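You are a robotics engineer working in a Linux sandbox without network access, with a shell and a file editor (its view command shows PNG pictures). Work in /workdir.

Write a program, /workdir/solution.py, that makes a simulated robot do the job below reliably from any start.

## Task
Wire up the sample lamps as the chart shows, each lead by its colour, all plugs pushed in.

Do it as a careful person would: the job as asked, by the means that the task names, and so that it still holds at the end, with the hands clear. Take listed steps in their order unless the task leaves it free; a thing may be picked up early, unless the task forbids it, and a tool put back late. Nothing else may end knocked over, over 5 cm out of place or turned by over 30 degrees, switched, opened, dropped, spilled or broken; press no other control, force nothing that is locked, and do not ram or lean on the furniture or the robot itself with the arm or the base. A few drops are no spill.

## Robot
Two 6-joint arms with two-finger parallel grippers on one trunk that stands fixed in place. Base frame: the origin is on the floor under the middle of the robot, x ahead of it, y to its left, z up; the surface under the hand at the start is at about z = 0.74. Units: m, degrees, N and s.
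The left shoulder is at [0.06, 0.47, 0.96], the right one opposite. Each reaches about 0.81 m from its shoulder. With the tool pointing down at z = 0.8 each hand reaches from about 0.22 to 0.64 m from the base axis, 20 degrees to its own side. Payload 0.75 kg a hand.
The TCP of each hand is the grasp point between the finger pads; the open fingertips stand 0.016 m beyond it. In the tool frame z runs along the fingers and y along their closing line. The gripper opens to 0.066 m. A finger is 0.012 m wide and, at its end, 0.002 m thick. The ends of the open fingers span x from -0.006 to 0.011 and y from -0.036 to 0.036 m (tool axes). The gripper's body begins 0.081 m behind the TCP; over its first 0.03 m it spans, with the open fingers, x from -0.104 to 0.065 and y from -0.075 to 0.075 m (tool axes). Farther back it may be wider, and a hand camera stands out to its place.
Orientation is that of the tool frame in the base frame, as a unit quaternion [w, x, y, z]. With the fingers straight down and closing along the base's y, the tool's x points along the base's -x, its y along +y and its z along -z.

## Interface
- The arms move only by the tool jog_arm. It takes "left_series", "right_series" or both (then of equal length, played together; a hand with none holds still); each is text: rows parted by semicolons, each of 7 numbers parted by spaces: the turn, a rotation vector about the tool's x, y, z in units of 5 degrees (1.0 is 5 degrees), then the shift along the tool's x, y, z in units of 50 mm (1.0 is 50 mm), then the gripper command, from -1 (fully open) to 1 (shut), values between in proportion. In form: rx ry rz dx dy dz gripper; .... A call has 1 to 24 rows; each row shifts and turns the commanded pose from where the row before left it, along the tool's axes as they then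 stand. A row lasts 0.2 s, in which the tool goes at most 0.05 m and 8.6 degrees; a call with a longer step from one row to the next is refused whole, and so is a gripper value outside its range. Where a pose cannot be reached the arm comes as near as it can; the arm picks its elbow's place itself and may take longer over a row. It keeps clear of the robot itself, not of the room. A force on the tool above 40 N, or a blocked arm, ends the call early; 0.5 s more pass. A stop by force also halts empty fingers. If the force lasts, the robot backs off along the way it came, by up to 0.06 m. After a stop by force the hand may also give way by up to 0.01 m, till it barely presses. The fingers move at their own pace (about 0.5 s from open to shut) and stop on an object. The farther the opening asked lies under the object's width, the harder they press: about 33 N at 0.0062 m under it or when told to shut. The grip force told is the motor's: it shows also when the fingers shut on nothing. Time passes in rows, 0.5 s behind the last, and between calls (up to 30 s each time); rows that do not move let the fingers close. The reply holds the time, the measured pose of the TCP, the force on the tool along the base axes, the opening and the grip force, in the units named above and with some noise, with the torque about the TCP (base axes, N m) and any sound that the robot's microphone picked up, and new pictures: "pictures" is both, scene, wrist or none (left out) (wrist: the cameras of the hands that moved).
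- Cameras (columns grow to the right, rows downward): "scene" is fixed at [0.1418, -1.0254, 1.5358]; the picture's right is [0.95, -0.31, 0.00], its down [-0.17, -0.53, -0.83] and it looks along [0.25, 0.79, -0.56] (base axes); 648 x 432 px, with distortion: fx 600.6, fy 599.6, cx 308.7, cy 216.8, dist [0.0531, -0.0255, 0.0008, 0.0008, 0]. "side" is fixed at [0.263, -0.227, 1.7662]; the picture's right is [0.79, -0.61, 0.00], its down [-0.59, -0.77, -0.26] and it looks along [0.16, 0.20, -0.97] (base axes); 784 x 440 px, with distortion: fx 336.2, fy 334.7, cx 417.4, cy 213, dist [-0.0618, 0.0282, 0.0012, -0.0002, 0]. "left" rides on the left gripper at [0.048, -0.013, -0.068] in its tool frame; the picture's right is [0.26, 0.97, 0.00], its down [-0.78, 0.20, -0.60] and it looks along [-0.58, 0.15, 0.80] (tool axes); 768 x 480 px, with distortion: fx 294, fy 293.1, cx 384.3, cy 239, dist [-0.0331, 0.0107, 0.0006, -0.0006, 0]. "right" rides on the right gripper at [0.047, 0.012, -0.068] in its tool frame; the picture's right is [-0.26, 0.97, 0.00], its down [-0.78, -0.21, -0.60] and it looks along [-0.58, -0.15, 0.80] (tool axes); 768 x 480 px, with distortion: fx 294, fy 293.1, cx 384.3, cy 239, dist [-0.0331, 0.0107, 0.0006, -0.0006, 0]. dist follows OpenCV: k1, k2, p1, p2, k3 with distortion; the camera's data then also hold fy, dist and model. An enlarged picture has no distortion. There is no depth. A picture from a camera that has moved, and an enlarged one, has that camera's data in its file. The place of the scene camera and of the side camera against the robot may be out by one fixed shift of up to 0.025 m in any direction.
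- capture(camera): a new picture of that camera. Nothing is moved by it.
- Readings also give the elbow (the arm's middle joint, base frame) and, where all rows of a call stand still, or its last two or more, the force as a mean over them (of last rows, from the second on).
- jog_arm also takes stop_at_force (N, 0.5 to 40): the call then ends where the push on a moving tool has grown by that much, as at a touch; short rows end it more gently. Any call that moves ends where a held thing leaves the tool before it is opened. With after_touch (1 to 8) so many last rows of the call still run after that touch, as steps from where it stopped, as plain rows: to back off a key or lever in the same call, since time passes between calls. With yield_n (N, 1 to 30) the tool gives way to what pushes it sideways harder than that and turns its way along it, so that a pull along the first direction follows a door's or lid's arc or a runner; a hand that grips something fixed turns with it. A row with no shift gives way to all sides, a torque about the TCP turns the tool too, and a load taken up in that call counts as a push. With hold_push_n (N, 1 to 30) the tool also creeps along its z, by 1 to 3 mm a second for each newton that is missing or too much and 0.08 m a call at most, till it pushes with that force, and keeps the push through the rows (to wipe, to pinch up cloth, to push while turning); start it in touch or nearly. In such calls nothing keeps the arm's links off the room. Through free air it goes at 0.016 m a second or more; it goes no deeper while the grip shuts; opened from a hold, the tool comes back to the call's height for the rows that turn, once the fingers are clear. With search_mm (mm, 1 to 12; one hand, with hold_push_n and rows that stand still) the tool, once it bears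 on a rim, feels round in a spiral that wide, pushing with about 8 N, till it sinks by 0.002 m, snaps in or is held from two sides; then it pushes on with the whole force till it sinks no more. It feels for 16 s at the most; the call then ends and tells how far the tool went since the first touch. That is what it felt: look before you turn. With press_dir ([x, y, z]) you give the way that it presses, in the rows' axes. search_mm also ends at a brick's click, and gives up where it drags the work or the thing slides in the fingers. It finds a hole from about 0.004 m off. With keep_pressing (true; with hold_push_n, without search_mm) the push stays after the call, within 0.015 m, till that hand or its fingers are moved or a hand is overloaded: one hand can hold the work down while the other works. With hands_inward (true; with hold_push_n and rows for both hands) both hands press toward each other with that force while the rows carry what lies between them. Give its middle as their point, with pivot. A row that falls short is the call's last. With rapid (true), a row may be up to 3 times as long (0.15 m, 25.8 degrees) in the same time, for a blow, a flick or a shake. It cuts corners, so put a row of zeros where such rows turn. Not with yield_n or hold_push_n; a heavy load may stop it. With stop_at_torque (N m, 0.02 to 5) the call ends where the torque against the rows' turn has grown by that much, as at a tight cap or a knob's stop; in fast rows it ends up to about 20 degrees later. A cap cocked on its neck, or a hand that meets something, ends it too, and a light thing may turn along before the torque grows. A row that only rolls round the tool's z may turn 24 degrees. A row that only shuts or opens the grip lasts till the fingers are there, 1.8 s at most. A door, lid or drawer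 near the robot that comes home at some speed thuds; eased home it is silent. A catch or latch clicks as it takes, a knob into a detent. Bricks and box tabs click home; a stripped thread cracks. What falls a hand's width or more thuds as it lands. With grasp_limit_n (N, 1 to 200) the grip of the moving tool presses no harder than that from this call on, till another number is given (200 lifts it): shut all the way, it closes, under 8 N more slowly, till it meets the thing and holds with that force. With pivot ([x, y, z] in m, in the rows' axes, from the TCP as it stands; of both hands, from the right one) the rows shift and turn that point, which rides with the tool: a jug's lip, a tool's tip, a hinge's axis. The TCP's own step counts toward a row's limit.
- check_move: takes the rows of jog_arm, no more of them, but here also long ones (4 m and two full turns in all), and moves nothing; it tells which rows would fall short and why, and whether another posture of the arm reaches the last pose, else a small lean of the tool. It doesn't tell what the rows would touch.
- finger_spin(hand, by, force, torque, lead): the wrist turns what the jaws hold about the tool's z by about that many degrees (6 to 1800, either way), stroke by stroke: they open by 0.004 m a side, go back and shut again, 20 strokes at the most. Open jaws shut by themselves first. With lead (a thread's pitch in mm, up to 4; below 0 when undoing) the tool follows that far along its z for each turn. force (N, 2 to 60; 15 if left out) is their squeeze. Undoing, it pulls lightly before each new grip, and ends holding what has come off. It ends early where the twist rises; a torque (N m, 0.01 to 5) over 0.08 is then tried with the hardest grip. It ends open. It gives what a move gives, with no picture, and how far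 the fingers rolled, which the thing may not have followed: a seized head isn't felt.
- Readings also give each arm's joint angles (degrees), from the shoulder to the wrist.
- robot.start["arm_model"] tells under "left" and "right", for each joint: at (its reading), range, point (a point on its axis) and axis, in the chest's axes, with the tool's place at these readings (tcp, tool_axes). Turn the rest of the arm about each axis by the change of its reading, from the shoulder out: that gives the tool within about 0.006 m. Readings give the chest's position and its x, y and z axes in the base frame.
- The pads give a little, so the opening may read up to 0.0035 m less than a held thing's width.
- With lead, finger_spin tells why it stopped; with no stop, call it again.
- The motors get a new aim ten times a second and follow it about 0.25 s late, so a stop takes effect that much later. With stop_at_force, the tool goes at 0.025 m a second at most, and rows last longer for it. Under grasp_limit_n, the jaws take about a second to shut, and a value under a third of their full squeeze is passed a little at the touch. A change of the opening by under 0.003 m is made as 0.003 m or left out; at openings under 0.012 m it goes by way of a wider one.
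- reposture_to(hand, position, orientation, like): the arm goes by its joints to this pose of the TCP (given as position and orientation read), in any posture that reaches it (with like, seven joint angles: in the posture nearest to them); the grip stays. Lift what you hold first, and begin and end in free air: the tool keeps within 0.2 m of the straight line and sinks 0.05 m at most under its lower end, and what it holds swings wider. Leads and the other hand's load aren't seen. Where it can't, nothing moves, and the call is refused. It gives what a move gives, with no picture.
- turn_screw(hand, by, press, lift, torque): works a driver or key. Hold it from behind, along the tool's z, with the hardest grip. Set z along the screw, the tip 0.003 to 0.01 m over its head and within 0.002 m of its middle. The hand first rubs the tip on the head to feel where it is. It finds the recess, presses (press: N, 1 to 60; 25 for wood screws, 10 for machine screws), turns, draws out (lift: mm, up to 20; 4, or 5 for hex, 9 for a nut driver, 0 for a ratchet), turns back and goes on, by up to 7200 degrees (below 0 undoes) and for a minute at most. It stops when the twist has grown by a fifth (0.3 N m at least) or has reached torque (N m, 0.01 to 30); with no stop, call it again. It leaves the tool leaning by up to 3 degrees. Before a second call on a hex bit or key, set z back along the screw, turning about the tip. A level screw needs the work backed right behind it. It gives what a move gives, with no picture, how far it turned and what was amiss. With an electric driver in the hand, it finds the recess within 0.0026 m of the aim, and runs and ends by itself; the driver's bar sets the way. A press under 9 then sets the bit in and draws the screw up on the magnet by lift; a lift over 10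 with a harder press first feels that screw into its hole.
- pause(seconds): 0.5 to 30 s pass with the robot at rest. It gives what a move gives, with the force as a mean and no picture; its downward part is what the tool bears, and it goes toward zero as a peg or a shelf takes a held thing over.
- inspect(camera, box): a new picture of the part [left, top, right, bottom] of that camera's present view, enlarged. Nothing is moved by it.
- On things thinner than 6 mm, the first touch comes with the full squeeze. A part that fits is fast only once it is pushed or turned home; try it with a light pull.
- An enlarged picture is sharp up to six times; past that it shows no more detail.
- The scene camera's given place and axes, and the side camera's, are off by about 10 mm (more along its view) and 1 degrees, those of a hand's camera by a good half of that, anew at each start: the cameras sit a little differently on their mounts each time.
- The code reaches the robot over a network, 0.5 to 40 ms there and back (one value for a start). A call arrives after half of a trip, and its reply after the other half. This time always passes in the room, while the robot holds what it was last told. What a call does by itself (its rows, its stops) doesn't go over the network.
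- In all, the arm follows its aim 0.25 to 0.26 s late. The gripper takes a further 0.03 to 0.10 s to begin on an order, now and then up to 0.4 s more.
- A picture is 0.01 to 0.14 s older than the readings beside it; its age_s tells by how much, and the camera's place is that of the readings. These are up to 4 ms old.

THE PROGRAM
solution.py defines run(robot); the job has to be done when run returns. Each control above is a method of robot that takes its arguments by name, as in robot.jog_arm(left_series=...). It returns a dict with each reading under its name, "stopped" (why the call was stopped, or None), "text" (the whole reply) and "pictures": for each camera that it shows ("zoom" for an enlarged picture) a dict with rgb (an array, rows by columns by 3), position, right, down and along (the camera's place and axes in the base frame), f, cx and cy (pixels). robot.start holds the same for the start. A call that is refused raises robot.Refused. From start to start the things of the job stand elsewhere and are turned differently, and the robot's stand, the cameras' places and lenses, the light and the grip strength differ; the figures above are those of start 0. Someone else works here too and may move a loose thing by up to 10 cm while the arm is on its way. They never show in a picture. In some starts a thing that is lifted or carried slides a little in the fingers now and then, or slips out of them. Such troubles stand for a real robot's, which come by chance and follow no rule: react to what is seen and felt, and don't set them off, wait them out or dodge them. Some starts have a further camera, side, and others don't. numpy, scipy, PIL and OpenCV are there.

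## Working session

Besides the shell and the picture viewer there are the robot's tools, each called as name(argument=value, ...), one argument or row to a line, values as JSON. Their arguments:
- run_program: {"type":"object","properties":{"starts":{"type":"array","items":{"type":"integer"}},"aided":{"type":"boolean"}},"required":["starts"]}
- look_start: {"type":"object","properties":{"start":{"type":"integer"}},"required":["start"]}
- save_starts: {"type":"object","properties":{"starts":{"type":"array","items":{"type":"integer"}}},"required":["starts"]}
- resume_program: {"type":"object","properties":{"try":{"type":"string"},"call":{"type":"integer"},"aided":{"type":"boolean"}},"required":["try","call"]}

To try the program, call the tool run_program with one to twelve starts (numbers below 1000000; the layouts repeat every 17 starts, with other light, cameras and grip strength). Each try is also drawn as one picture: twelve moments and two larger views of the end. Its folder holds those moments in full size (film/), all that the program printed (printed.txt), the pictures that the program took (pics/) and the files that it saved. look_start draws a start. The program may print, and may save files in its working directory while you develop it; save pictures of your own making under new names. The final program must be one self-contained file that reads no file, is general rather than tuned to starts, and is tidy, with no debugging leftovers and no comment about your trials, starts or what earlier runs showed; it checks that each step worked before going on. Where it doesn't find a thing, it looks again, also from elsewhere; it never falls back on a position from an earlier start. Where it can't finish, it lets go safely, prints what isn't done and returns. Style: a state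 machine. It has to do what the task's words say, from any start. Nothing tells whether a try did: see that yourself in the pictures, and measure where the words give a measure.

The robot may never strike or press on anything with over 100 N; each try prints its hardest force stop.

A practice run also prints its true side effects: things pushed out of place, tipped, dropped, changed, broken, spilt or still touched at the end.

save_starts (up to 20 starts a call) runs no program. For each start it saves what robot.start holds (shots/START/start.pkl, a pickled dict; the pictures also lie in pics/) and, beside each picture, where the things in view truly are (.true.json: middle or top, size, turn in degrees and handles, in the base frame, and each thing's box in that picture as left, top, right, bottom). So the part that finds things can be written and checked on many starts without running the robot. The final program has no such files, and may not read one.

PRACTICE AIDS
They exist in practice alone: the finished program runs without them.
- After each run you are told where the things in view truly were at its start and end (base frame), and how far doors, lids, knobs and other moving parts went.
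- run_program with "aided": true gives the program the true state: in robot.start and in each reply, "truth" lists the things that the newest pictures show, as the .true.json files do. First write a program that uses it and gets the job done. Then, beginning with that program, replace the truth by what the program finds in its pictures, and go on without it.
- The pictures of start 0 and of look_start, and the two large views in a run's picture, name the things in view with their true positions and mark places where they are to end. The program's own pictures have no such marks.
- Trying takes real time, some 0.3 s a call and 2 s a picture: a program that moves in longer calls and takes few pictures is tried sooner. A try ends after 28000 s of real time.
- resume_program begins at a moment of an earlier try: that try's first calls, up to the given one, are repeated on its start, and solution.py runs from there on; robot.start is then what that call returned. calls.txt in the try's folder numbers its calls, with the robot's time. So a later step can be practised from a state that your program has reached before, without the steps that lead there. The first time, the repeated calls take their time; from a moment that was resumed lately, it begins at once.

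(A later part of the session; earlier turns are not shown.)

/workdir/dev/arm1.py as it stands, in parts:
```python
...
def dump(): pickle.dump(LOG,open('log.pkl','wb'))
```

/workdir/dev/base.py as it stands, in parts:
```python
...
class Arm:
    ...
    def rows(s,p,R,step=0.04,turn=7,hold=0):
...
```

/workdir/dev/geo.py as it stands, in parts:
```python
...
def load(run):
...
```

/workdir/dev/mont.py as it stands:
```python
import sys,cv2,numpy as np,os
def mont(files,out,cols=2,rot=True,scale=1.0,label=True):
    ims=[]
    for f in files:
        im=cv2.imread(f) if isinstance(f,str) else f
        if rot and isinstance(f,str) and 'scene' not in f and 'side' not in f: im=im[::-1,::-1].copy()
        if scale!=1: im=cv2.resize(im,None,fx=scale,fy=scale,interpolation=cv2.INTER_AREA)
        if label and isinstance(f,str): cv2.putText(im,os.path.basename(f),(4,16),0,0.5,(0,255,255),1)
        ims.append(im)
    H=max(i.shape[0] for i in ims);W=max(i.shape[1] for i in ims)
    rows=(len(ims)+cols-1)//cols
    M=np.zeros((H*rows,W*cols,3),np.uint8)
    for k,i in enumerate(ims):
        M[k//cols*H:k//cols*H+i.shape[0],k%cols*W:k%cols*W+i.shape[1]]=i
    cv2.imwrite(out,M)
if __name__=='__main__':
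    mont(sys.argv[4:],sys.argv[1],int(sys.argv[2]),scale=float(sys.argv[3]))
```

View /workdir/v/m1.png

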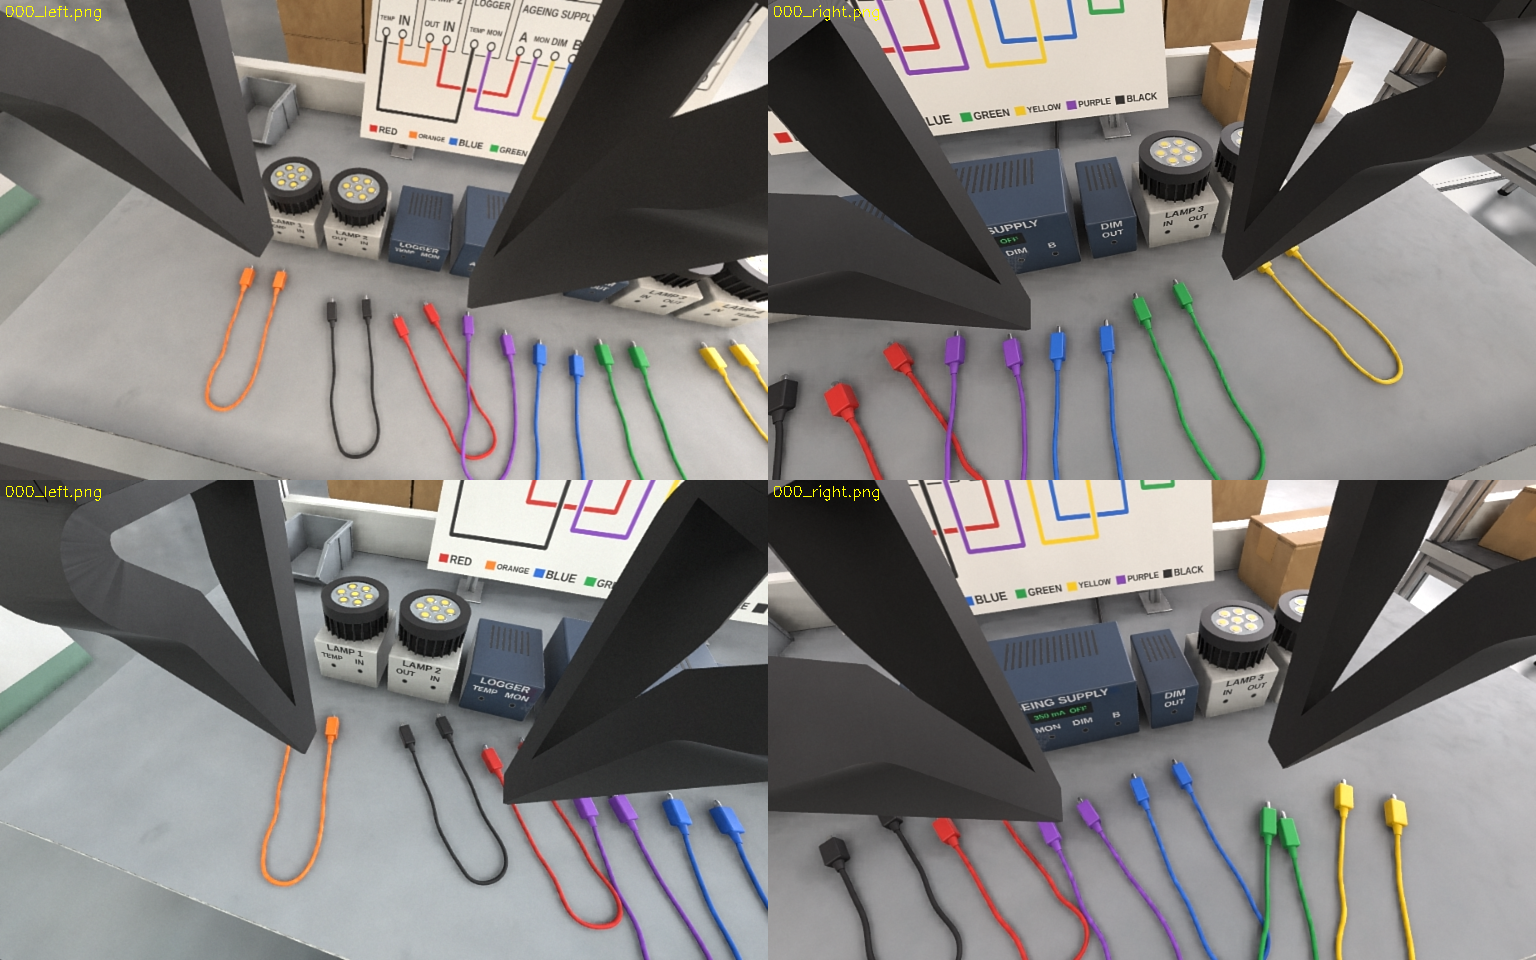

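```bash
cd /workdir && cat > dev/q1.py <<'E'
import pickle,json,glob,numpy as np
np.set_printoptions(precision=3,suppress=True,linewidth=200)
for k in range(17):
    S=pickle.load(open(f'shots/{k}/start.pkl','rb'))
    T=json.load(open(f'shots/{k}/pics/000_scene.true.json'))
    if k==0: print(S.keys()); print(json.dumps(T)[:600]); print(S['arm_model']['left']); print({a:b for a,b in S['pictures']['left'].items() if a!='rgb'})
    th=T if isinstance(T,list) else T.get('things',T)
    zs=[t.get('middle',t.get('top'))[2] for t in th if 'plug' in t['name']]
    print(k,S['chest position'],list(S['pictures']),np.median(zs),S['left_position'],S['right_position'],np.array(S['pictures']['scene']['position']),S['pictures']['left']['rgb'].shape,S['pictures']['left']['f'],S['pictures']['scene']['rgb'].shape, np.array(S['arm_model']['left']['point'][0]))
E
python3 dev/q1.py; python3 dev/mont.py v/m2.png 4 0.7 shots/{1,2,3,4,5,6,7,8,9,10,11,12,13,14,15,16}/pics/000_scene.png
```

```text
dict_keys(['stopped', 'text', 'time_s', 'left_position', 'left_orientation', 'left_wrist_force', 'left_ft_torque', 'left_finger_gap', 'left_grasp_force', 'left_joint angles', 'left_elbow', 'right_position', 'right_orientation', 'right_wrist_force', 'right_ft_torque', 'right_finger_gap', 'right_grasp_force', 'right_joint angles', 'right_elbow', 'chest position', 'chest axes', 'pictures', 'arm_model'])
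{"time_s": 0.0, "things": [{"name": "red lead", "centre": [0.329, 0.059, 0.742], "corners": [[0.414, 0.086, 0.747], [0.384, 0.128, 0.747], [0.263, 0.036, 0.742], [0.285, 0.002, 0.742]], "top_z": 0.747, "box": [219, 228, 280, 270]}, {"name": "red plug", "centre": [0.402, 0.14, 0.747], "size": [0.014, 0.014, 0.048], "yaw": -56.0, "tilt": 90, "foot_top_z": [0.74, 0.754], "box": [263, 219, 277, 230]}, {"name": "red plug", "centre": [0.432, 0.098, 0.747], "size": [0.014, 0.014, 0.048], "yaw": -55.0, "tilt": 90, "foot_top_z": [0.74, 0.754], "box": [279, 226, 294, 237]}, {"name": "orange lead", "cent
{'at': [49.93, 6.54, 0.0, 73.18, -0.02, 100.93, 49.85], 'range': [[-175.0, 175.0], [-104.0, 70.0], [0.0, 0.0], [2.0, 178.0], [-175.0, 175.0], [-105.0, 126.0], [-175.0, 175.0]], 'point': [[0.06, 0.47, -0.0481], [0.06, 0.47, 0.0], [0.06, 0.47, 0.0], [0.1201, 0.3986, 0.2913], [0.2467, 0.248, 0.327], [0.3101, 0.1727, 0.3448], [0.3093, 0.1736, 0.2401]], 'axis': [[0.0, 0.0, -1.0], [0.7653, 0.6437, 0.0], [0.0, 0.0, 0.0], [0.7653, 0.6437, 0.0], [-0.6334, 0.753, -0.1785], [0.7652, 0.6437, 0.0003], [0.0071, -0.0088, 0.9999]], 'slides': [False, False, False, False, False, False, False], 'tcp': [0.3087, 0.1745, 0.1451], 'tool_axes': [[-1.0, 0.0006, 0.0063], [0.0006, 1.0, 0.0088], [-0.0063, 0.0088, -0.9999]]}
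{'position': array([0.261, 0.161, 1.173]), 'right': array([-0.255,  0.967,  0.011]), 'down': array([0.779, 0.198, 0.594]), 'along': array([ 0.572,  0.16 , -0.804]), 'f': 294.0, 'cx': 384.3, 'cy': 239.0, 'fy': 293.1, 'dist': array([-0.033,  0.011,  0.001, -0.001,  0.   ]), 'model': 'radial', 'age_s': 0.07}Traceback (most recent call last):
  File "/workdir/dev/q1.py", line 8, in <module>
    zs=[t.get('middle',t.get('top'))[2] for t in th if 'plug' in t['name']]
        ~~~~~~~~~~~~~~~~~~~~~~~~~~~~^^^
TypeError: 'NoneType' object is not subscriptable
```

View /workdir/v/m2.png

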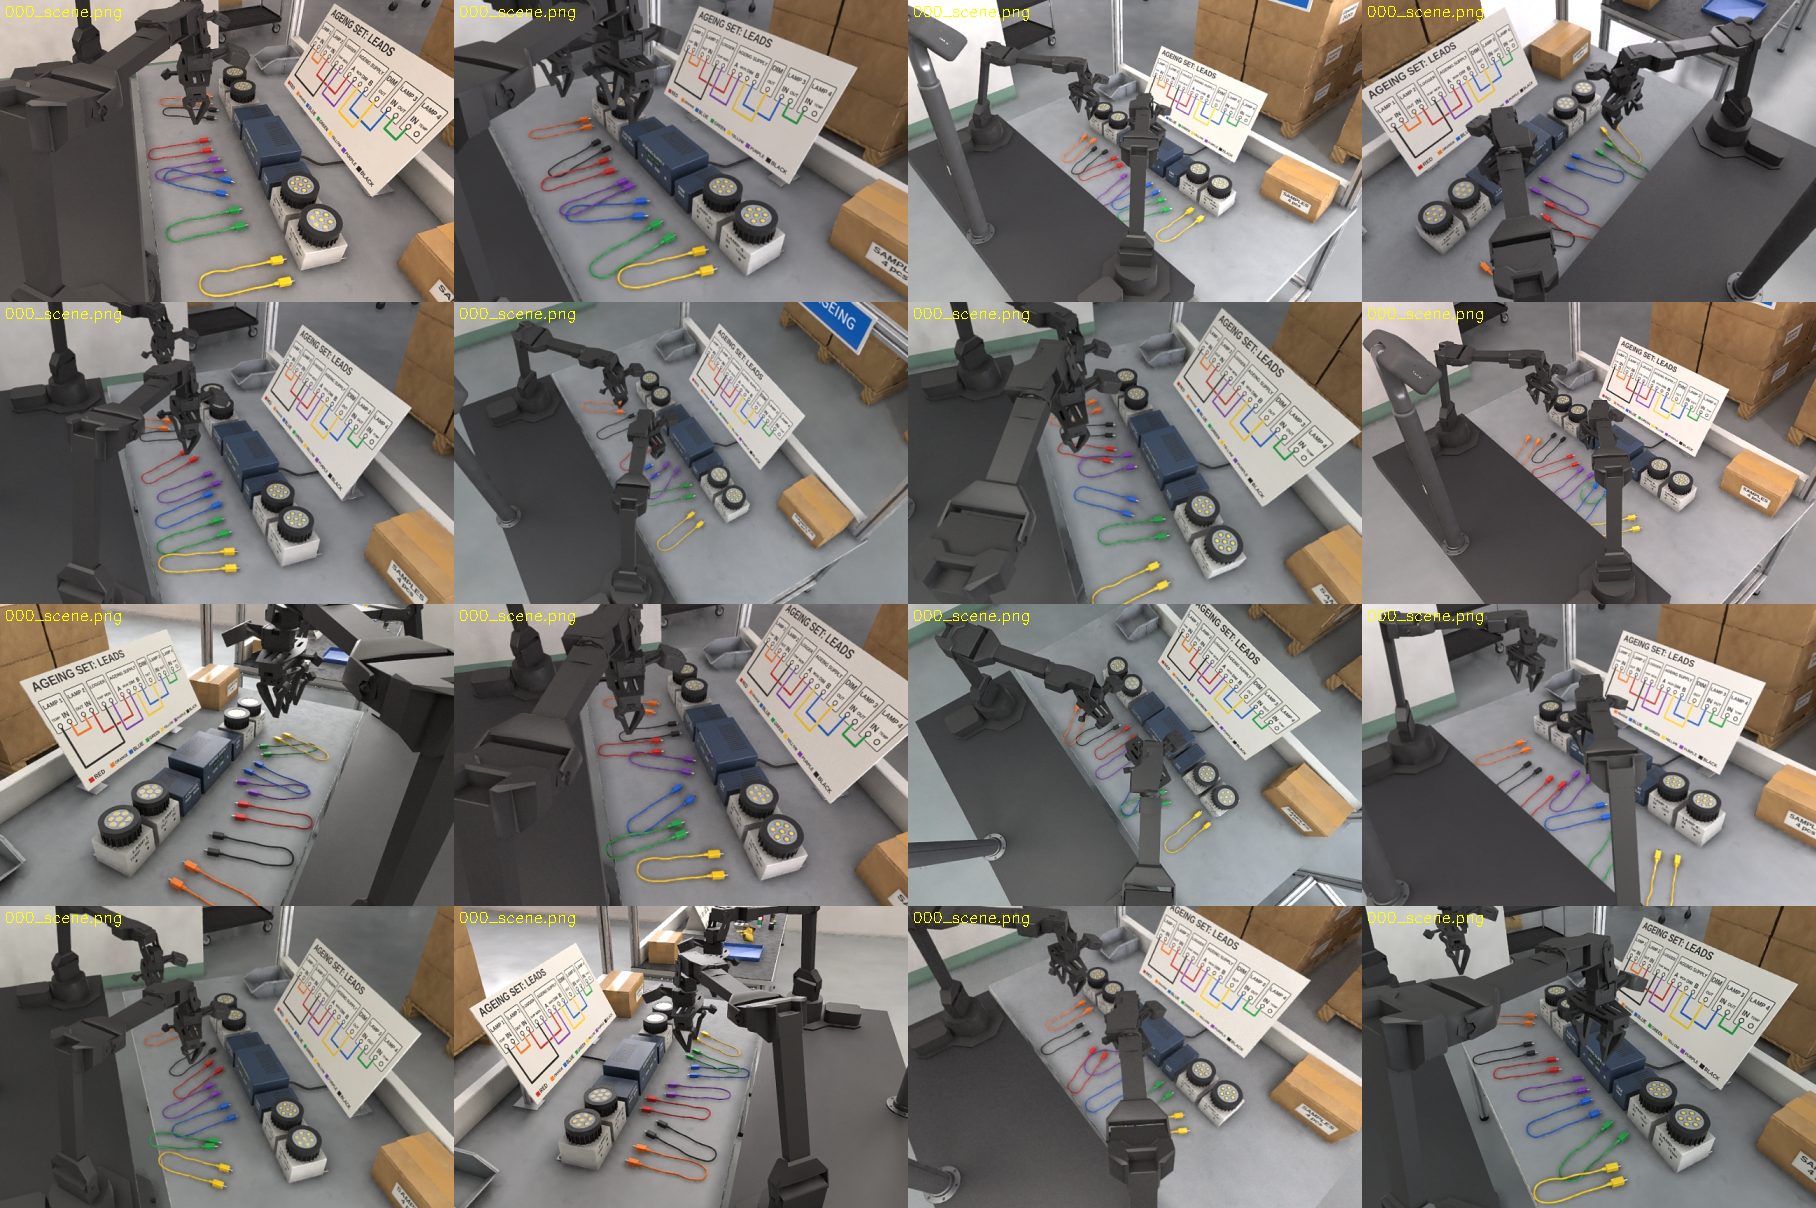

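```bash
cd /workdir && sed -i "s/t.get('middle',t.get('top'))\[2\]/t['centre'][2]/; s/if k==0.*/pass/" dev/q1.py && python3 dev/q1.py; python3 - <<'E'
import pickle
L=pickle.load(open('/workdir/runs/009_start0/log.pkl','rb'))
for e in L[:40]:
    if e[0]!='zoom': print(e[1]['text']); break
for e in L:
    if e[1].get('stopped'): print(e[1]['text']); break
E
```

```text
0 [-0.0002, -0.0001, 0.96] ['scene', 'right', 'left', 'side'] 0.747 [0.3087, 0.1742, 1.105] [0.328, -0.1328, 0.9925] [ 0.142 -1.025  1.536] (480, 768, 3) 294.0 (432, 648, 3) [ 0.06   0.47  -0.048]
1 [-0.0, 0.0, 0.96] ['scene', 'right', 'left', 'side'] 0.747 [0.3747, 0.1861, 0.9922] [0.3332, -0.1187, 1.0303] [ 0.245 -0.71   1.417] (480, 768, 3) 294.0 (432, 648, 3) [ 0.06   0.47  -0.048]
2 [-0.0002, 0.0001, 0.96] ['scene', 'right', 'left', 'side'] 0.747 [0.3463, 0.0742, 0.9911] [0.3633, -0.2539, 1.0789] [ 0.126 -0.783  1.392] (480, 768, 3) 294.0 (432, 648, 3) [ 0.06   0.47  -0.048]
3 [-0.0001, -0.0001, 0.96] ['scene', 'right', 'left', 'side'] 0.747 [0.3329, 0.1207, 1.0153] [0.3791, -0.1754, 0.9928] [-0.465 -0.994  1.926] (480, 768, 3) 294.0 (432, 648, 3) [ 0.06   0.47  -0.048]
4 [-0.0001, 0.0001, 0.9602] ['scene', 'right', 'left', 'side'] 0.747 [0.3565, 0.2192, 1.068] [0.2694, -0.108, 1.0665] [-0.1    0.613  1.87 ] (480, 768, 3) 294.0 (432, 648, 3) [ 0.06   0.47  -0.048]
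5 [0.0002, 0.0001, 0.96] ['scene', 'right', 'left', 'side'] 0.747 [0.3611, 0.2103, 1.0137] [0.3334, -0.1195, 0.9933] [ 0.138 -0.978  1.609] (480, 768, 3) 294.0 (432, 648, 3) [ 0.06   0.47  -0.048]
6 [0.0002, -0.0001, 0.96] ['scene', 'right', 'left', 'side'] 0.747 [0.3232, 0.1457, 1.0521] [0.342, -0.0906, 0.9914] [-0.024 -0.835  2.26 ] (480, 768, 3) 294.0 (432, 648, 3) [ 0.06   0.47  -0.048]
7 [-0.0001, 0.0, 0.9599] ['scene', 'right', 'left', 'side'] 0.747 [0.3295, 0.1276, 0.9919] [0.2649, -0.1183, 1.0888] [ 0.221 -0.589  1.593] (480, 768, 3) 294.0 (432, 648, 3) [ 0.06   0.47  -0.048]
8 [0.0, -0.0002, 0.9602] ['scene', 'right', 'left', 'side'] 0.747 [0.3154, 0.161, 1.0587] [0.3352, -0.1134, 0.9927] [-0.424 -0.872  2.025] (480, 768, 3) 294.0 (432, 648, 3) [ 0.06   0.47  -0.048]
9 [-0.0, -0.0001, 0.9601] ['scene', 'right', 'left', 'side'] 0.747 [0.2961, 0.1941, 1.1064] [0.3497, -0.0535, 0.9905] [0.116 0.764 1.349] (480, 768, 3) 294.0 (432, 648, 3) [ 0.06   0.47  -0.048]
10 [0.0, 0.0001, 0.96] ['scene', 'right', 'left', 'side'] 0.747 [0.3479, 0.2325, 1.0687] [0.2808, -0.0723, 1.0612] [ 0.24  -0.602  1.485] (480, 768, 3) 294.0 (432, 648, 3) [ 0.06   0.47  -0.048]
11 [-0.0, 0.0, 0.96] ['scene', 'right', 'left', 'side'] 0.747 [0.3276, 0.1345, 0.9921] [0.3342, -0.1172, 1.0476] [ 0.175 -0.223  1.773] (480, 768, 3) 294.0 (432, 648, 3) [ 0.06   0.47  -0.048]
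12 [-0.0002, -0.0001, 0.96] ['scene', 'right', 'left', 'side'] 0.747 [0.3909, 0.2898, 1.048] [0.3497, -0.0558, 0.9911] [-0.263 -0.696  1.635] (480, 768, 3) 294.0 (432, 648, 3) [ 0.06   0.47  -0.048]
13 [0.0, 0.0, 0.96] ['scene', 'right', 'left', 'side'] 0.747 [0.3324, 0.1216, 0.9926] [0.3759, -0.1816, 0.9921] [ 0.219 -1.029  1.686] (480, 768, 3) 294.0 (432, 648, 3) [ 0.06   0.47  -0.048]
14 [-0.0, -0.0, 0.9599] ['scene', 'right', 'left', 'side'] 0.747 [0.337, 0.1092, 1.0144] [0.3285, -0.1337, 1.0567] [0.134 0.98  1.521] (480, 768, 3) 294.0 (432, 648, 3) [ 0.06   0.47  -0.048]
15 [-0.0001, 0.0001, 0.96] ['scene', 'right', 'left', 'side'] 0.747 [0.354, 0.2229, 1.0282] [0.35, -0.0536, 0.9906] [ 0.079 -0.381  1.622] (480, 768, 3) 294.0 (432, 648, 3) [ 0.06   0.47  -0.048]
16 [0.0, -0.0, 0.96] ['scene', 'right', 'left', 'side'] 0.747 [0.2735, 0.0976, 1.0779] [0.436, -0.3025, 1.0252] [ 0.164 -0.76   1.416] (480, 768, 3) 294.0 (432, 648, 3) [ 0.06   0.47  -0.048]
time_s: 3.3
left_position: [0.297, 0.4, 1.0185]
left_orientation: [0.179, -0.001, 0.984, -0.006]
left_wrist_force: [-2.1, 0.7, 2.5]
left_ft_torque: [0.08, 0.2, 0.03]
left_finger_gap: 0.066
left_grasp_force: 0.1
left_joint angles: [22.1, -33.9, 0.0, 130.9, -7.8, 63.8, 24.5]
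left_elbow: [-0.0491, 0.5139, 1.242]
right_position: [0.328, -0.1326, 0.9927]
right_orientation: [-0.003, -0.001, 1.0, -0.005]
right_wrist_force: [-1.8, -2.5, -2.1]
right_ft_torque: [0.2, -0.1, 0.0]
right_finger_gap: 0.066
right_grasp_force: 0.1
right_joint angles: [51.6, 15.2, 0.0, 82.7, 0.0, 82.8, 51.5]
right_elbow: [0.1453, -0.3631, 1.234]
left joints allow a turn about the tool's z of: [200.0, -150.0]
chest position: [-0.0002, -0.0001, 0.96]
chest axes: [[1.0, 0.0, 0.0], [0.0, 1.0, 0.0], [0.0, 0.0, 1.0]]
time_s: 43.4
left_position: [0.2967, 0.4, 1.0169]
left_orientation: [0.175, -0.002, 0.985, -0.005]
left_wrist_force: [-0.5, 0.7, -0.6]
left_ft_torque: [0.01, -0.02, -0.02]
left_finger_gap: 0.066
left_grasp_force: 0.1
left_joint angles: [22.1, -33.5, 0.0, 130.9, -7.8, 64.0, 24.5]
left_elbow: [-0.0469, 0.5141, 1.2431]
right_position: [0.488, -0.3234, 0.7788]
right_orientation: [0.208, 0.015, 0.978, 0.0]
right_wrist_force: [-1.9, 1.5, 6.5]
right_ft_torque: [0.04, -0.01, -0.04]
right_finger_gap: 0.0128
right_grasp_force: 32.3
right_joint angles: [23.1, 27.8, 0.0, 114.3, -31.6, 18.4, 53.3]
right_elbow: [0.2369, -0.3938, 1.1981]
right joints allow a turn about the tool's z of: [120.0, -230.0]
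chest position: [-0.0002, 0.0002, 0.9598]
chest axes: [[1.0, 0.0, 0.0004], [0.0, 1.0, -0.0001], [-0.0004, 0.0001, 1.0]]
stops so far: 1, the hardest at 40 N
stopped in row 1 (right hand): the force on the tool passed its limit at 40 N (the readings are from after the stop); the commanded pose is now the measured one
```

```bash
mkdir -p /workdir/src && cd /workdir && cat > src/a_base.py <<'E'
import cv2
import numpy as np
from scipy.spatial.transform import Rotation

inv = np.linalg.inv
norm = np.linalg.norm

TABLE_Z = 0.74
JOINTS = [0, 1, 3, 4, 5, 6]
FINGERTIP = (0.0035, 0.0, 0.016)


def turn(vector):
    """Rotation matrix of a rotation vector."""
    return cv2.Rodrigues(np.asarray(vector, float))[0]


def turn_vector(matrix):
    return Rotation.from_matrix(matrix).as_rotvec()


def frame(place=(0, 0, 0), axes=None):
    pose = np.eye(4)
    pose[:3, 3] = place
    if axes is not None:
        pose[:3, :3] = axes
    return pose


def twist(step):
    return frame(step[:3], turn(step[3:]))


def carry(pose, points):
    return np.asarray(points) @ pose[:3, :3].T + pose[:3, 3]


def heading(place, yaw=0.0, roll=0.0):
    """Frame whose x points level at that yaw and which is rolled about it (degrees)."""
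    return frame(place, turn([0, 0, np.radians(yaw)]) @ turn([np.radians(roll), 0, 0]))


def tool_pose(place, yaw=0.0, pitch=0.0, roll=0.0):
    """Fingers down, then tipped forward by pitch (degrees)."""
    down = turn([0, -np.radians(pitch), 0]) @ np.diag([-1.0, 1.0, -1.0])
    return heading(place, yaw, roll) @ frame(axes=down)


def pose_gap(goal, pose):
    """Shift and turn from pose to goal, in base axes."""
    return np.r_[goal[:3, 3] - pose[:3, 3], turn_vector(goal[:3, :3] @ pose[:3, :3].T)]


def camera_pose(picture):
    axes = np.array([picture['right'], picture['down'], picture['along']]).T
    return frame(picture['position'], Rotation.from_matrix(axes).as_matrix())


class Chain:
    """Kinematics of one arm, from its joints to the TCP."""

    def __init__(self, start, side):
        model, chest = start['arm_model'][side], np.round(start['chest position'], 3)
        self.rest = np.radians(model['at'])[JOINTS]
        self.limits = np.radians(model['range'])[JOINTS]
        self.points = np.array(model['point'])[JOINTS] + chest
        self.axes = np.array(model['axis'])[JOINTS]
        self.axes /= norm(self.axes, axis=1)[:, None]
        axes = Rotation.from_matrix(np.array(model['tool_axes']).T).as_matrix()
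        self.tool = frame(model['tcp'] + chest, axes)

    def pose_and_jacobian(self, joints):
        pose, points, axes = np.eye(4), [], []
        for point, axis, angle in zip(self.points, self.axes, joints - self.rest):
            points.append(carry(pose, point))
            axes.append(pose[:3, :3] @ axis)
            rotation = turn(axis * angle)
            pose = pose @ frame(point - rotation @ point, rotation)
        pose = pose @ self.tool
        return pose, np.hstack([np.cross(axes, pose[:3, 3] - np.array(points)), axes]).T

    def pose(self, joints):
        return self.pose_and_jacobian(joints)[0]

    def solve(self, goal, joints):
        for _ in range(40):
            pose, jacobian = self.pose_and_jacobian(joints)
            gap = pose_gap(goal, pose)
            if np.abs(gap).max() < 1e-6:
                break
            step = np.linalg.solve(jacobian.T @ jacobian + 1e-6 * np.eye(6), jacobian.T @ gap)
            joints = joints + step * min(1, 0.3 / np.abs(step).max())
        return joints
E
cat > dev/harness.py <<'E'

# ---- development harness ----
import pickle as _pickle, time as _time
np.set_printoptions(precision=2, suppress=True, linewidth=200)
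NOTES=[]
class _Rec:
    def __init__(s,robot):
        s._r=robot;s.start=robot.start;s.Refused=robot.Refused;s.log=[('start',{},s._slim(robot.start))]
    def _slim(s,r):
        r=dict(r);P={}
        for k,p in (r.get('pictures') or {}).items():
            p=dict(p);p['png']=cv2.imencode('.png',p.pop('rgb'))[1];P[k]=p
        r['pictures']=P;return r
    def __getattr__(s,n):
        f=getattr(s._r,n)
        def g(**kw):
            r=f(**kw);s.log.append((n,kw,s._slim(r)));return r
        return g
_run=run
def run(robot):
    global REC
    REC=_Rec(robot);t=_time.process_time()
    try: _run(REC)
    finally:
        _pickle.dump((REC.log,NOTES),open('log.pkl','wb'));print('calls',len(REC.log),'time',REC.log[-1][2].get('time_s'),'cpu',round(_time.process_time()-t))
E
cat > dev/s1.py <<'E'
BAND=np.radians([0.16,1.15,0.42,0.2,0.28,0.25])
TIP=frame(FINGERTIP)
class Hand:
    def __init__(s,robot,side):
        s.robot=robot;s.side=side;s.chain=Chain(robot.start,side);s.g=-1;s.read(robot.start);s.qc=s.q.copy()
    def read(s,r):
        w,x,y,z=r[s.side+'_orientation'];s.r=r
        s.q=s.chain.solve(frame(r[s.side+'_position'],Rotation.from_quat([x,y,z,w]).as_matrix()),np.radians(r[s.side+'_joint angles'])[JOINTS])
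        s.T=s.chain.pose(s.q)@TIP
    def jog(s,qs,tag,**kw):
        T=s.chain.pose(s.qc);rows=[]
        for q in qs:
            N=s.chain.pose(q);D=inv(T)@N;T=N
            rows.append(' '.join(f'{v:.5f}' for v in [*np.degrees(turn_vector(D[:3,:3]))/5,*D[:3,3]/0.05,s.g]))
        q0=s.q
        for k in range(0,len(rows),24): r=s.robot.jog_arm(**{s.side+'_series':'; '.join(rows[k:k+24])},**kw)
        s.qc=qs[-1].copy();s.read(r);NOTES.append((tag,s.side,len(REC.log)-1,q0,s.q,s.qc,qs[-min(5,len(qs))]))
        odd={k:v for k,v in r.items() if not k.startswith(('left_','right_','chest','time','text','stopped','pictures','truth')) and 'allow' not in k}
        if odd or r['stopped']: print(tag,s.side,r['stopped'],odd)
    def move(s,T,step=0.03,ang=6):
        g=pose_gap(T,s.T);n=int(np.ceil(max(norm(g[:3])/step,np.degrees(norm(g[3:]))/ang)));q=s.q;qs=[]
        for i in range(1,n+1):
            p=s.chain.solve(frame(s.T[:3,3]+g[:3]*i/n,turn(g[3:]*i/n)@s.T[:3,:3])@inv(TIP),q);qs.append(p+np.sign(p-q)*BAND);q=p
        s.jog(qs+[qs[-1]]*3,'move')
    def sync(s,T):
        P=T@inv(TIP);x,y,z,w=Rotation.from_matrix(P[:3,:3]).as_quat();q=s.chain.solve(P,s.q);q0=s.q
        like=list(np.insert(np.degrees(q),2,0))
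        r=s.robot.reposture_to(hand=s.side,position=[float(v) for v in P[:3,3]],orientation=[float(v) for v in (w,x,y,z)],like=[float(v) for v in like])
        s.read(r);s.qc=q;NOTES.append(('sync',s.side,len(REC.log)-1,q0,s.q,s.qc,q0));print('sync',np.degrees(q-s.q),r['time_s'],r['stopped'])
SURVEY=[(0.36,0.42,0.92,0,0,0),(0.40,0.40,0.87,20,50,0),(0.39,0.33,0.89,-40,15,0),(0.37,0.26,0.92,30,0,0),(0.40,0.24,0.86,10,45,15),
        (0.40,0.17,0.88,45,25,0),(0.37,0.10,0.92,-20,5,0),(0.41,0.07,0.86,0,45,-10),(0.38,0.10,1.0,0,65,0),(0.36,0.22,0.97,15,30,0)]
def run(robot):
    H=[Hand(robot,'left'),Hand(robot,'right')]
    park=lambda s:tool_pose([0.3,0.42*s,1.0],0,10)
    for h,s in zip(H,(1,-1)): h.sync(park(s))
    for h,s in zip(H,(1,-1)):
        for x,y,z,yaw,pitch,roll in SURVEY:
            h.move(tool_pose([x,y*s,z],yaw*s,pitch,roll*s))
            h.jog([h.q]*3,'look',pictures='wrist')
        h.move(park(s));h.jog([h.q]*3,'rest')
E
cat > dev/chk.py <<'E'
exec(open('src/a_base.py').read());exec(open('dev/s1.py').read())
import pickle
np.set_printoptions(precision=0,suppress=True)
S=pickle.load(open('shots/0/start.pkl','rb'))
for side,s in (('left',1),('right',-1)):
    c=Chain(S,side);q=c.rest
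    for x,y,z,yaw,pitch,roll in [(0.3,0.42,1,0,10,0)]+SURVEY:
        q=c.solve(tool_pose([x,y*s,z],yaw*s,pitch,roll*s)@inv(TIP),q);print(side,np.degrees(q))
E
python3 dev/chk.py
```

```text
left [ 14. -27. 125.  -2.  73.  14.]
left [  9.  -4. 120.   0.  65.   9.]
left [ 34.  -0. 146. -91.  38. 133.]
left [ 20.  -1. 123.   7.  44. -25.]
left [ 34.   8. 105.   0.  68.  64.]
left [ 56.  18. 118. -62.  55. 103.]
left [ 53.  26.  89. -26.  71. 108.]
left [51. 25. 80. -3. 72. 32.]
left [ 62.  27. 102. -65.  39. 114.]
left [ 71.  13. 105. -75.  63. 111.]
left [ 54.  -0. 110. -32.  63.  82.]
right [ 14. -27. 125.  -2.  73.  14.]
right [  9.  -4. 120.   0.  65.   9.]
right [ 34.  -0. 146. -91.  38. 133.]
right [ 20.  -1. 123.   7.  44. -25.]
right [ 34.   8. 105.   0.  68.  64.]
right [ 56.  18. 118. -62.  55. 103.]
right [ 53.  26.  89. -26.  71. 108.]
right [51. 24. 80. -3. 72. 32.]
right [ 62.  27. 102. -65.  39. 114.]
right [ 71.  13. 105. -75.  63. 111.]
right [ 54.  -0. 110. -32.  63.  82.]
```

```bash
cd /workdir && cat src/a_base.py dev/s1.py dev/harness.py > solution.py
```

```text
(no output)
```

run_program(
  starts=[102],
)

```text
start 102: the program ran to its end; ended at 92 s after 46 calls; force stops 0; side effects: none; picture: runs/010_start102/film.png
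truly, at the start (base frame, m): red lead middle [0.329, 0.059, 0.742]; red plug middle [0.402, 0.14, 0.747], turned -56.0 degrees; red plug middle [0.432, 0.098, 0.747], turned -55.0 degrees; orange lead middle [0.326, 0.353, 0.742]; orange plug middle [0.429, 0.391, 0.747], turned -83.0 degrees; orange plug middle [0.435, 0.34, 0.747], turned -83.0 degrees; blue lead middle [0.294, -0.078, 0.742]; blue plug middle [0.403, -0.062, 0.747], turned -96.0 degrees; blue plug middle [0.397, -0.114, 0.747], turned -96.0 degrees; green lead middle [0.319, -0.197, 0.742]; green plug middle [0.422, -0.158, 0.747], turned -83.0 degrees; green plug middle [0.428, -0.21, 0.747], turned -83.0 degrees; yellow lead middle [0.355, -0.379, 0.742]; yellow plug middle [0.45, -0.323, 0.747], turned -73.0 degrees; yellow plug middle [0.465, -0.373, 0.747], turned -73.0 degrees; purple lead middle [0.31, 0.011, 0.744]
truly, at the end (base frame, m): red lead middle [0.329, 0.059, 0.742]; red plug middle [0.432, 0.098, 0.747], turned -55.0 degrees; orange lead middle [0.326, 0.353, 0.742]; orange plug middle [0.429, 0.391, 0.747], turned -83.0 degrees; orange plug middle [0.435, 0.34, 0.747], turned -83.0 degrees; blue lead middle [0.294, -0.078, 0.742]; blue plug middle [0.403, -0.062, 0.747], turned -96.0 degrees; blue plug middle [0.397, -0.114, 0.747], turned -96.0 degrees; green lead middle [0.319, -0.197, 0.742]; green plug middle [0.422, -0.158, 0.747], turned -83.0 degrees; green plug middle [0.428, -0.21, 0.747], turned -83.0 degrees; yellow lead middle [0.355, -0.379, 0.742]; yellow plug middle [0.45, -0.323, 0.747], turned -73.0 degrees; yellow plug middle [0.465, -0.373, 0.747], turned -73.0 degrees; purple lead middle [0.31, 0.011, 0.744]; purple plug middle [0.425, 0.042,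 0.747], turned -86.0 degrees
sync [-0.05 -1.32  0.33 -0.37 -0.48  0.02] 1.6 None
sync [-0.2  -1.42  0.22 -0.19 -0.2  -0.29] 3.6 None
calls 47 time 92.4 cpu 1
```

```bash
cd /workdir && python3 dev/mont.py v/m1.png 4 0.6 $(ls runs/010_start102/pics/0[0-9][0-9]_{left,right}.png | grep -v 000_) && cat > dev/q2.py <<'E'
exec(open('src/a_base.py').read())
import pickle,sys
np.set_printoptions(precision=2,suppress=True,linewidth=200)
log,notes=pickle.load(open(sys.argv[1]+'/log.pkl','rb'));S=log[0][2]
for tag,side,i,q0,q,qc,qp in notes:
    r=log[i][2];c=Chain(S,side);J=c.pose_and_jacobian(q)[1]
    W=np.r_[r.get(side+'_mean force',r[side+'_wrist_force']),r[side+'_ft_torque']]
    print(tag,side[0],'dq',np.degrees(q-q0),'lag',np.degrees(qc-q),'tau',J.T@W)
E
python3 dev/q2.py runs/010_start102
```

```text
sync l dq [-36.99 -36.68  40.71  -2.11 -12.99 -36.52] lag [-0.05 -1.32  0.33 -0.37 -0.48  0.02] tau [ 0.26 -0.21 -2.48  0.17 -1.11  0.03]
sync r dq [-39.62 -50.51  62.12  -2.41 -20.71 -38.89] lag [-0.2  -1.42  0.22 -0.19 -0.2  -0.29] tau [ 0.   -0.15 -3.32  0.07 -1.74  0.09]
move l dq [-4.3  22.82 -4.85  2.21 -8.35 -4.94] lag [-0.19 -0.   -0.77  0.08 -0.15 -0.11] tau [0.11 0.59 2.98 0.03 1.72 0.02]
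look l dq [-0.    0.03  0.03  0.   -0.06 -0.  ] lag [ 0.   -0.03 -0.03 -0.    0.06  0.  ] tau [ 0.05 -0.61 -0.14  0.04  0.02 -0.  ]
move l dq [ 24.56   4.22  26.87 -91.57 -26.43 124.26] lag [ 0.17 -0.18 -0.05 -0.12  0.35  0.01] tau [-0.11 -1.07 -1.2  -0.37  0.3  -0.04]
look l dq [ 0.03  0.03 -0.05  0.28  0.05 -0.27] lag [-0.03 -0.03  0.05 -0.28 -0.05  0.27] tau [ 0.04 -0.9  -0.66 -0.25  0.4  -0.06]
move l dq [ -13.9    -0.53  -23.47   98.5     5.72 -157.77] lag [-0.1  -0.05 -0.56  0.17 -0.08 -0.23] tau [ 0.43  0.75  3.21  0.02  1.6  -0.  ]
look l dq [-0.08  0.08 -0.02  0.18  0.07 -0.2 ] lag [ 0.08 -0.08  0.02 -0.18 -0.07  0.2 ] tau [-0.13 -0.67  0.11 -0.04  0.11  0.01]
move l dq [ 13.76   8.29 -18.44  -7.34  23.98  88.72] lag [ 0.04 -0.18 -0.6   0.07  0.   -0.09] tau [-0.2   0.79  3.27 -0.12  1.78 -0.05]
look l dq [-0.   -0.    0.17  0.   -0.17 -0.  ] lag [ 0.    0.   -0.17 -0.    0.17  0.  ] tau [ 0.01 -0.89 -0.44  0.05  0.08  0.03]
move l dq [ 22.35  10.51  13.59 -62.04 -13.11  39.22] lag [ 0.09 -0.21  0.09 -0.19  0.3  -0.17] tau [-0.01 -1.54 -1.38 -0.49 -0.16  0.04]
look l dq [ 0.02  0.08  0.08  0.04 -0.09  0.08] lag [-0.02 -0.08 -0.08 -0.04  0.09 -0.08] tau [-0.11 -1.09 -0.45 -0.26  0.48 -0.01]
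move l dq [ -3.55   7.8  -29.29  35.68  15.84   4.53] lag [-0.2  -0.2  -0.79  0.01  0.34  0.12] tau [-0.63  0.68  3.48  0.41  1.97 -0.09]
look l dq [-0.1   0.35 -0.1   0.15  0.09 -0.13] lag [ 0.1  -0.35  0.1  -0.15 -0.09  0.13] tau [-0.34 -0.18  1.15  0.01  0.88 -0.03]
move l dq [ -1.4   -1.67  -9.53  23.29   1.26 -75.75] lag [-0.25 -0.29 -0.67  0.22  0.13 -0.44] tau [0.11 1.17 3.9  0.09 2.26 0.03]
look l dq [-0.    0.3   0.01 -0.02  0.01  0.01] lag [ 0.   -0.3  -0.01  0.02 -0.01 -0.01] tau [-0.05 -1.08 -0.48 -0.02  0.1   0.  ]
move l dq [ 10.75   2.28  21.91 -61.39 -32.95  81.96] lag [ 0.17 -0.39  0.39 -0.74  0.07  0.83] tau [-0.13 -1.68 -1.59 -0.38 -0.37  0.02]
look l dq [-0.02  0.17  0.09  0.16 -0.08  0.09] lag [ 0.02 -0.17 -0.09 -0.16  0.08 -0.09] tau [ 0.2  -1.44 -0.87 -0.27  0.07 -0.03]
move l dq [  9.56 -14.69   4.03 -10.84  23.85  -3.47] lag [ 0.01 -1.74 -0.26 -0.27  0.31 -0.04] tau [ 1.41  1.26 -1.78 -0.52 -2.01  0.03]
look l dq [-0.02  0.01  0.05  0.29  0.02 -0.06] lag [ 0.02 -0.01 -0.05 -0.29 -0.02  0.06] tau [ 0.38 -1.04 -1.53 -0.72 -0.32 -0.02]
move l dq [-16.96 -13.64   4.2   43.06   0.27 -28.36] lag [-0.18 -1.67  0.21 -0.09  0.01  0.01] tau [ 1.33  0.11 -2.96 -0.28 -2.29 -0.03]
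look l dq [-0.08  0.08 -0.02  0.26 -0.03 -0.18] lag [ 0.08 -0.08  0.02 -0.26  0.03  0.18] tau [ 0.19 -0.78 -0.47 -0.11 -0.01 -0.02]
move l dq [-40.67 -27.53  15.33  28.94   9.36 -67.88] lag [-0.16 -1.47 -0.69 -0.01  0.54 -0.1 ] tau [ 0.1   1.15  1.18  0.06 -0.42  0.03]
rest l dq [ 0.08  0.02  0.02 -0.13 -0.01  0.11] lag [-0.08 -0.02 -0.02  0.13  0.01 -0.11] tau [ 0.14 -0.26 -0.05  0.18  0.24  0.04]
move r dq [-4.3  22.83 -5.11  2.29 -7.9  -5.17] lag [-0.34 -0.11 -0.63  0.18 -0.32 -0.19] tau [ 0.2   0.87  3.67  0.03  2.12 -0.01]
look r dq [-0.01  0.05 -0.02 -0.   -0.03 -0.01] lag [ 0.01 -0.05  0.02  0.    0.03  0.01] tau [-0.18 -0.35  0.87 -0.11  0.5   0.01]
move r dq [ 24.31   3.72  26.53 -90.65 -26.92 123.17] lag [ 0.27  0.21  0.43 -0.94  0.65  1.  ] tau [-0.1  -1.59 -1.84 -0.44  0.25  0.02]
look r dq [ 0.02  0.01  0.09 -0.18 -0.01  0.12] lag [-0.02 -0.01 -0.09  0.18  0.01 -0.12] tau [-0.2  -0.93 -0.68 -0.22  0.53 -0.03]
move r dq [ -13.83   -0.29  -22.51   98.27    5.32 -157.36] lag [-0.05  0.11 -1.12  0.05  0.66 -0.01] tau [ 0.46  0.84  3.67 -0.09  1.72 -0.04]
look r dq [-0.01  0.14  0.05 -0.01  0.16 -0.01] lag [ 0.01 -0.14 -0.05  0.01 -0.16  0.01] tau [-0.32 -0.92 -0.63 -0.05  0.14  0.01]
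move r dq [ 13.77   8.43 -18.85  -7.29  24.22  88.65] lag [-0.   -0.21 -0.82  0.08  0.42  0.01] tau [-0.08  0.99  4.01 -0.11  2.01 -0.02]
look r dq [ 0.11  0.12  0.   -0.16  0.05  0.06] lag [-0.11 -0.12 -0.    0.16 -0.05 -0.06] tau [-0.09 -1.15 -0.53 -0.1   0.23 -0.03]
move r dq [ 22.04  10.34  13.34 -61.73 -12.87  38.77] lag [ 0.25 -0.2   0.25 -0.33  0.27  0.31] tau [ 0.14 -1.7  -1.77 -0.64  0.08  0.01]
look r dq [-0.05  0.3   0.09  0.01 -0.08  0.01] lag [ 0.05 -0.3  -0.09 -0.01  0.08 -0.01] tau [ 0.1  -1.2  -0.18 -0.21  0.55 -0.06]
move r dq [ -3.41   7.56 -29.13  35.89  16.17   4.79] lag [-0.12 -0.17 -0.78 -0.3  -0.03  0.41] tau [-0.83  0.72  3.79  0.42  2.2  -0.05]
look r dq [ 0.01  0.01  0.26 -0.04 -0.2   0.28] lag [-0.01 -0.01 -0.26  0.04  0.2  -0.28] tau [ 0.01 -1.48 -1.2  -0.44 -0.09 -0.04]
move r dq [ -1.49  -1.27  -9.7   23.51   1.   -76.12] lag [-0.18 -0.31 -0.83 -0.12  0.31 -0.16] tau [0.01 1.22 4.32 0.05 2.58 0.02]
look r dq [-0.01  0.26  0.15 -0.11 -0.17  0.04] lag [ 0.01 -0.26 -0.15  0.11  0.17 -0.04] tau [-0.29 -0.77  0.56 -0.21  0.73 -0.03]
move r dq [ 10.84   2.11  21.58 -61.22 -32.71  81.97] lag [ 0.14 -0.19  0.38 -1.16  0.2   1.04] tau [ 0.21 -2.19 -2.11 -0.45 -0.49  0.03]
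look r dq [ 0.01  0.35 -0.09  0.29  0.14 -0.09] lag [-0.01 -0.35  0.09 -0.29 -0.14  0.09] tau [-0.39 -1.09  0.01 -0.08  0.4  -0.02]
move r dq [  9.59 -14.08   3.8  -11.16  23.78  -3.05] lag [-0.07 -2.34  0.14 -0.51  0.29 -0.08] tau [ 1.92  1.51 -2.19 -0.6  -2.44  0.06]
look r dq [ 0.01  0.33 -0.01  0.33  0.07 -0.06] lag [-0.01 -0.33  0.01 -0.33 -0.07  0.06] tau [-0.49 -1.09 -0.15 -0.22  0.48 -0.03]
move r dq [-16.62 -14.28   4.85  42.47   0.06 -27.88] lag [-0.64 -1.95  0.05  0.22  0.15 -0.5 ] tau [ 1.15  0.34 -3.28 -0.47 -2.5  -0.04]
look r dq [-0.04  0.04  0.11  0.24 -0.09 -0.1 ] lag [ 0.04 -0.04 -0.11 -0.24  0.09  0.1 ] tau [-0.29 -0.79 -0.26 -0.19  0.31 -0.01]
move r dq [-40.99 -28.34  15.    29.39   9.91 -68.  ] lag [-0.32 -0.91 -0.63 -0.13  0.19 -0.56] tau [ 0.18  0.41 -1.21  0.01 -1.41 -0.03]
rest r dq [ 0.19  0.02  0.05 -0.12  0.08  0.22] lag [-0.19 -0.02 -0.05  0.12 -0.08 -0.22] tau [-0.1  -0.64 -1.83 -0.23 -0.79 -0.07]
```

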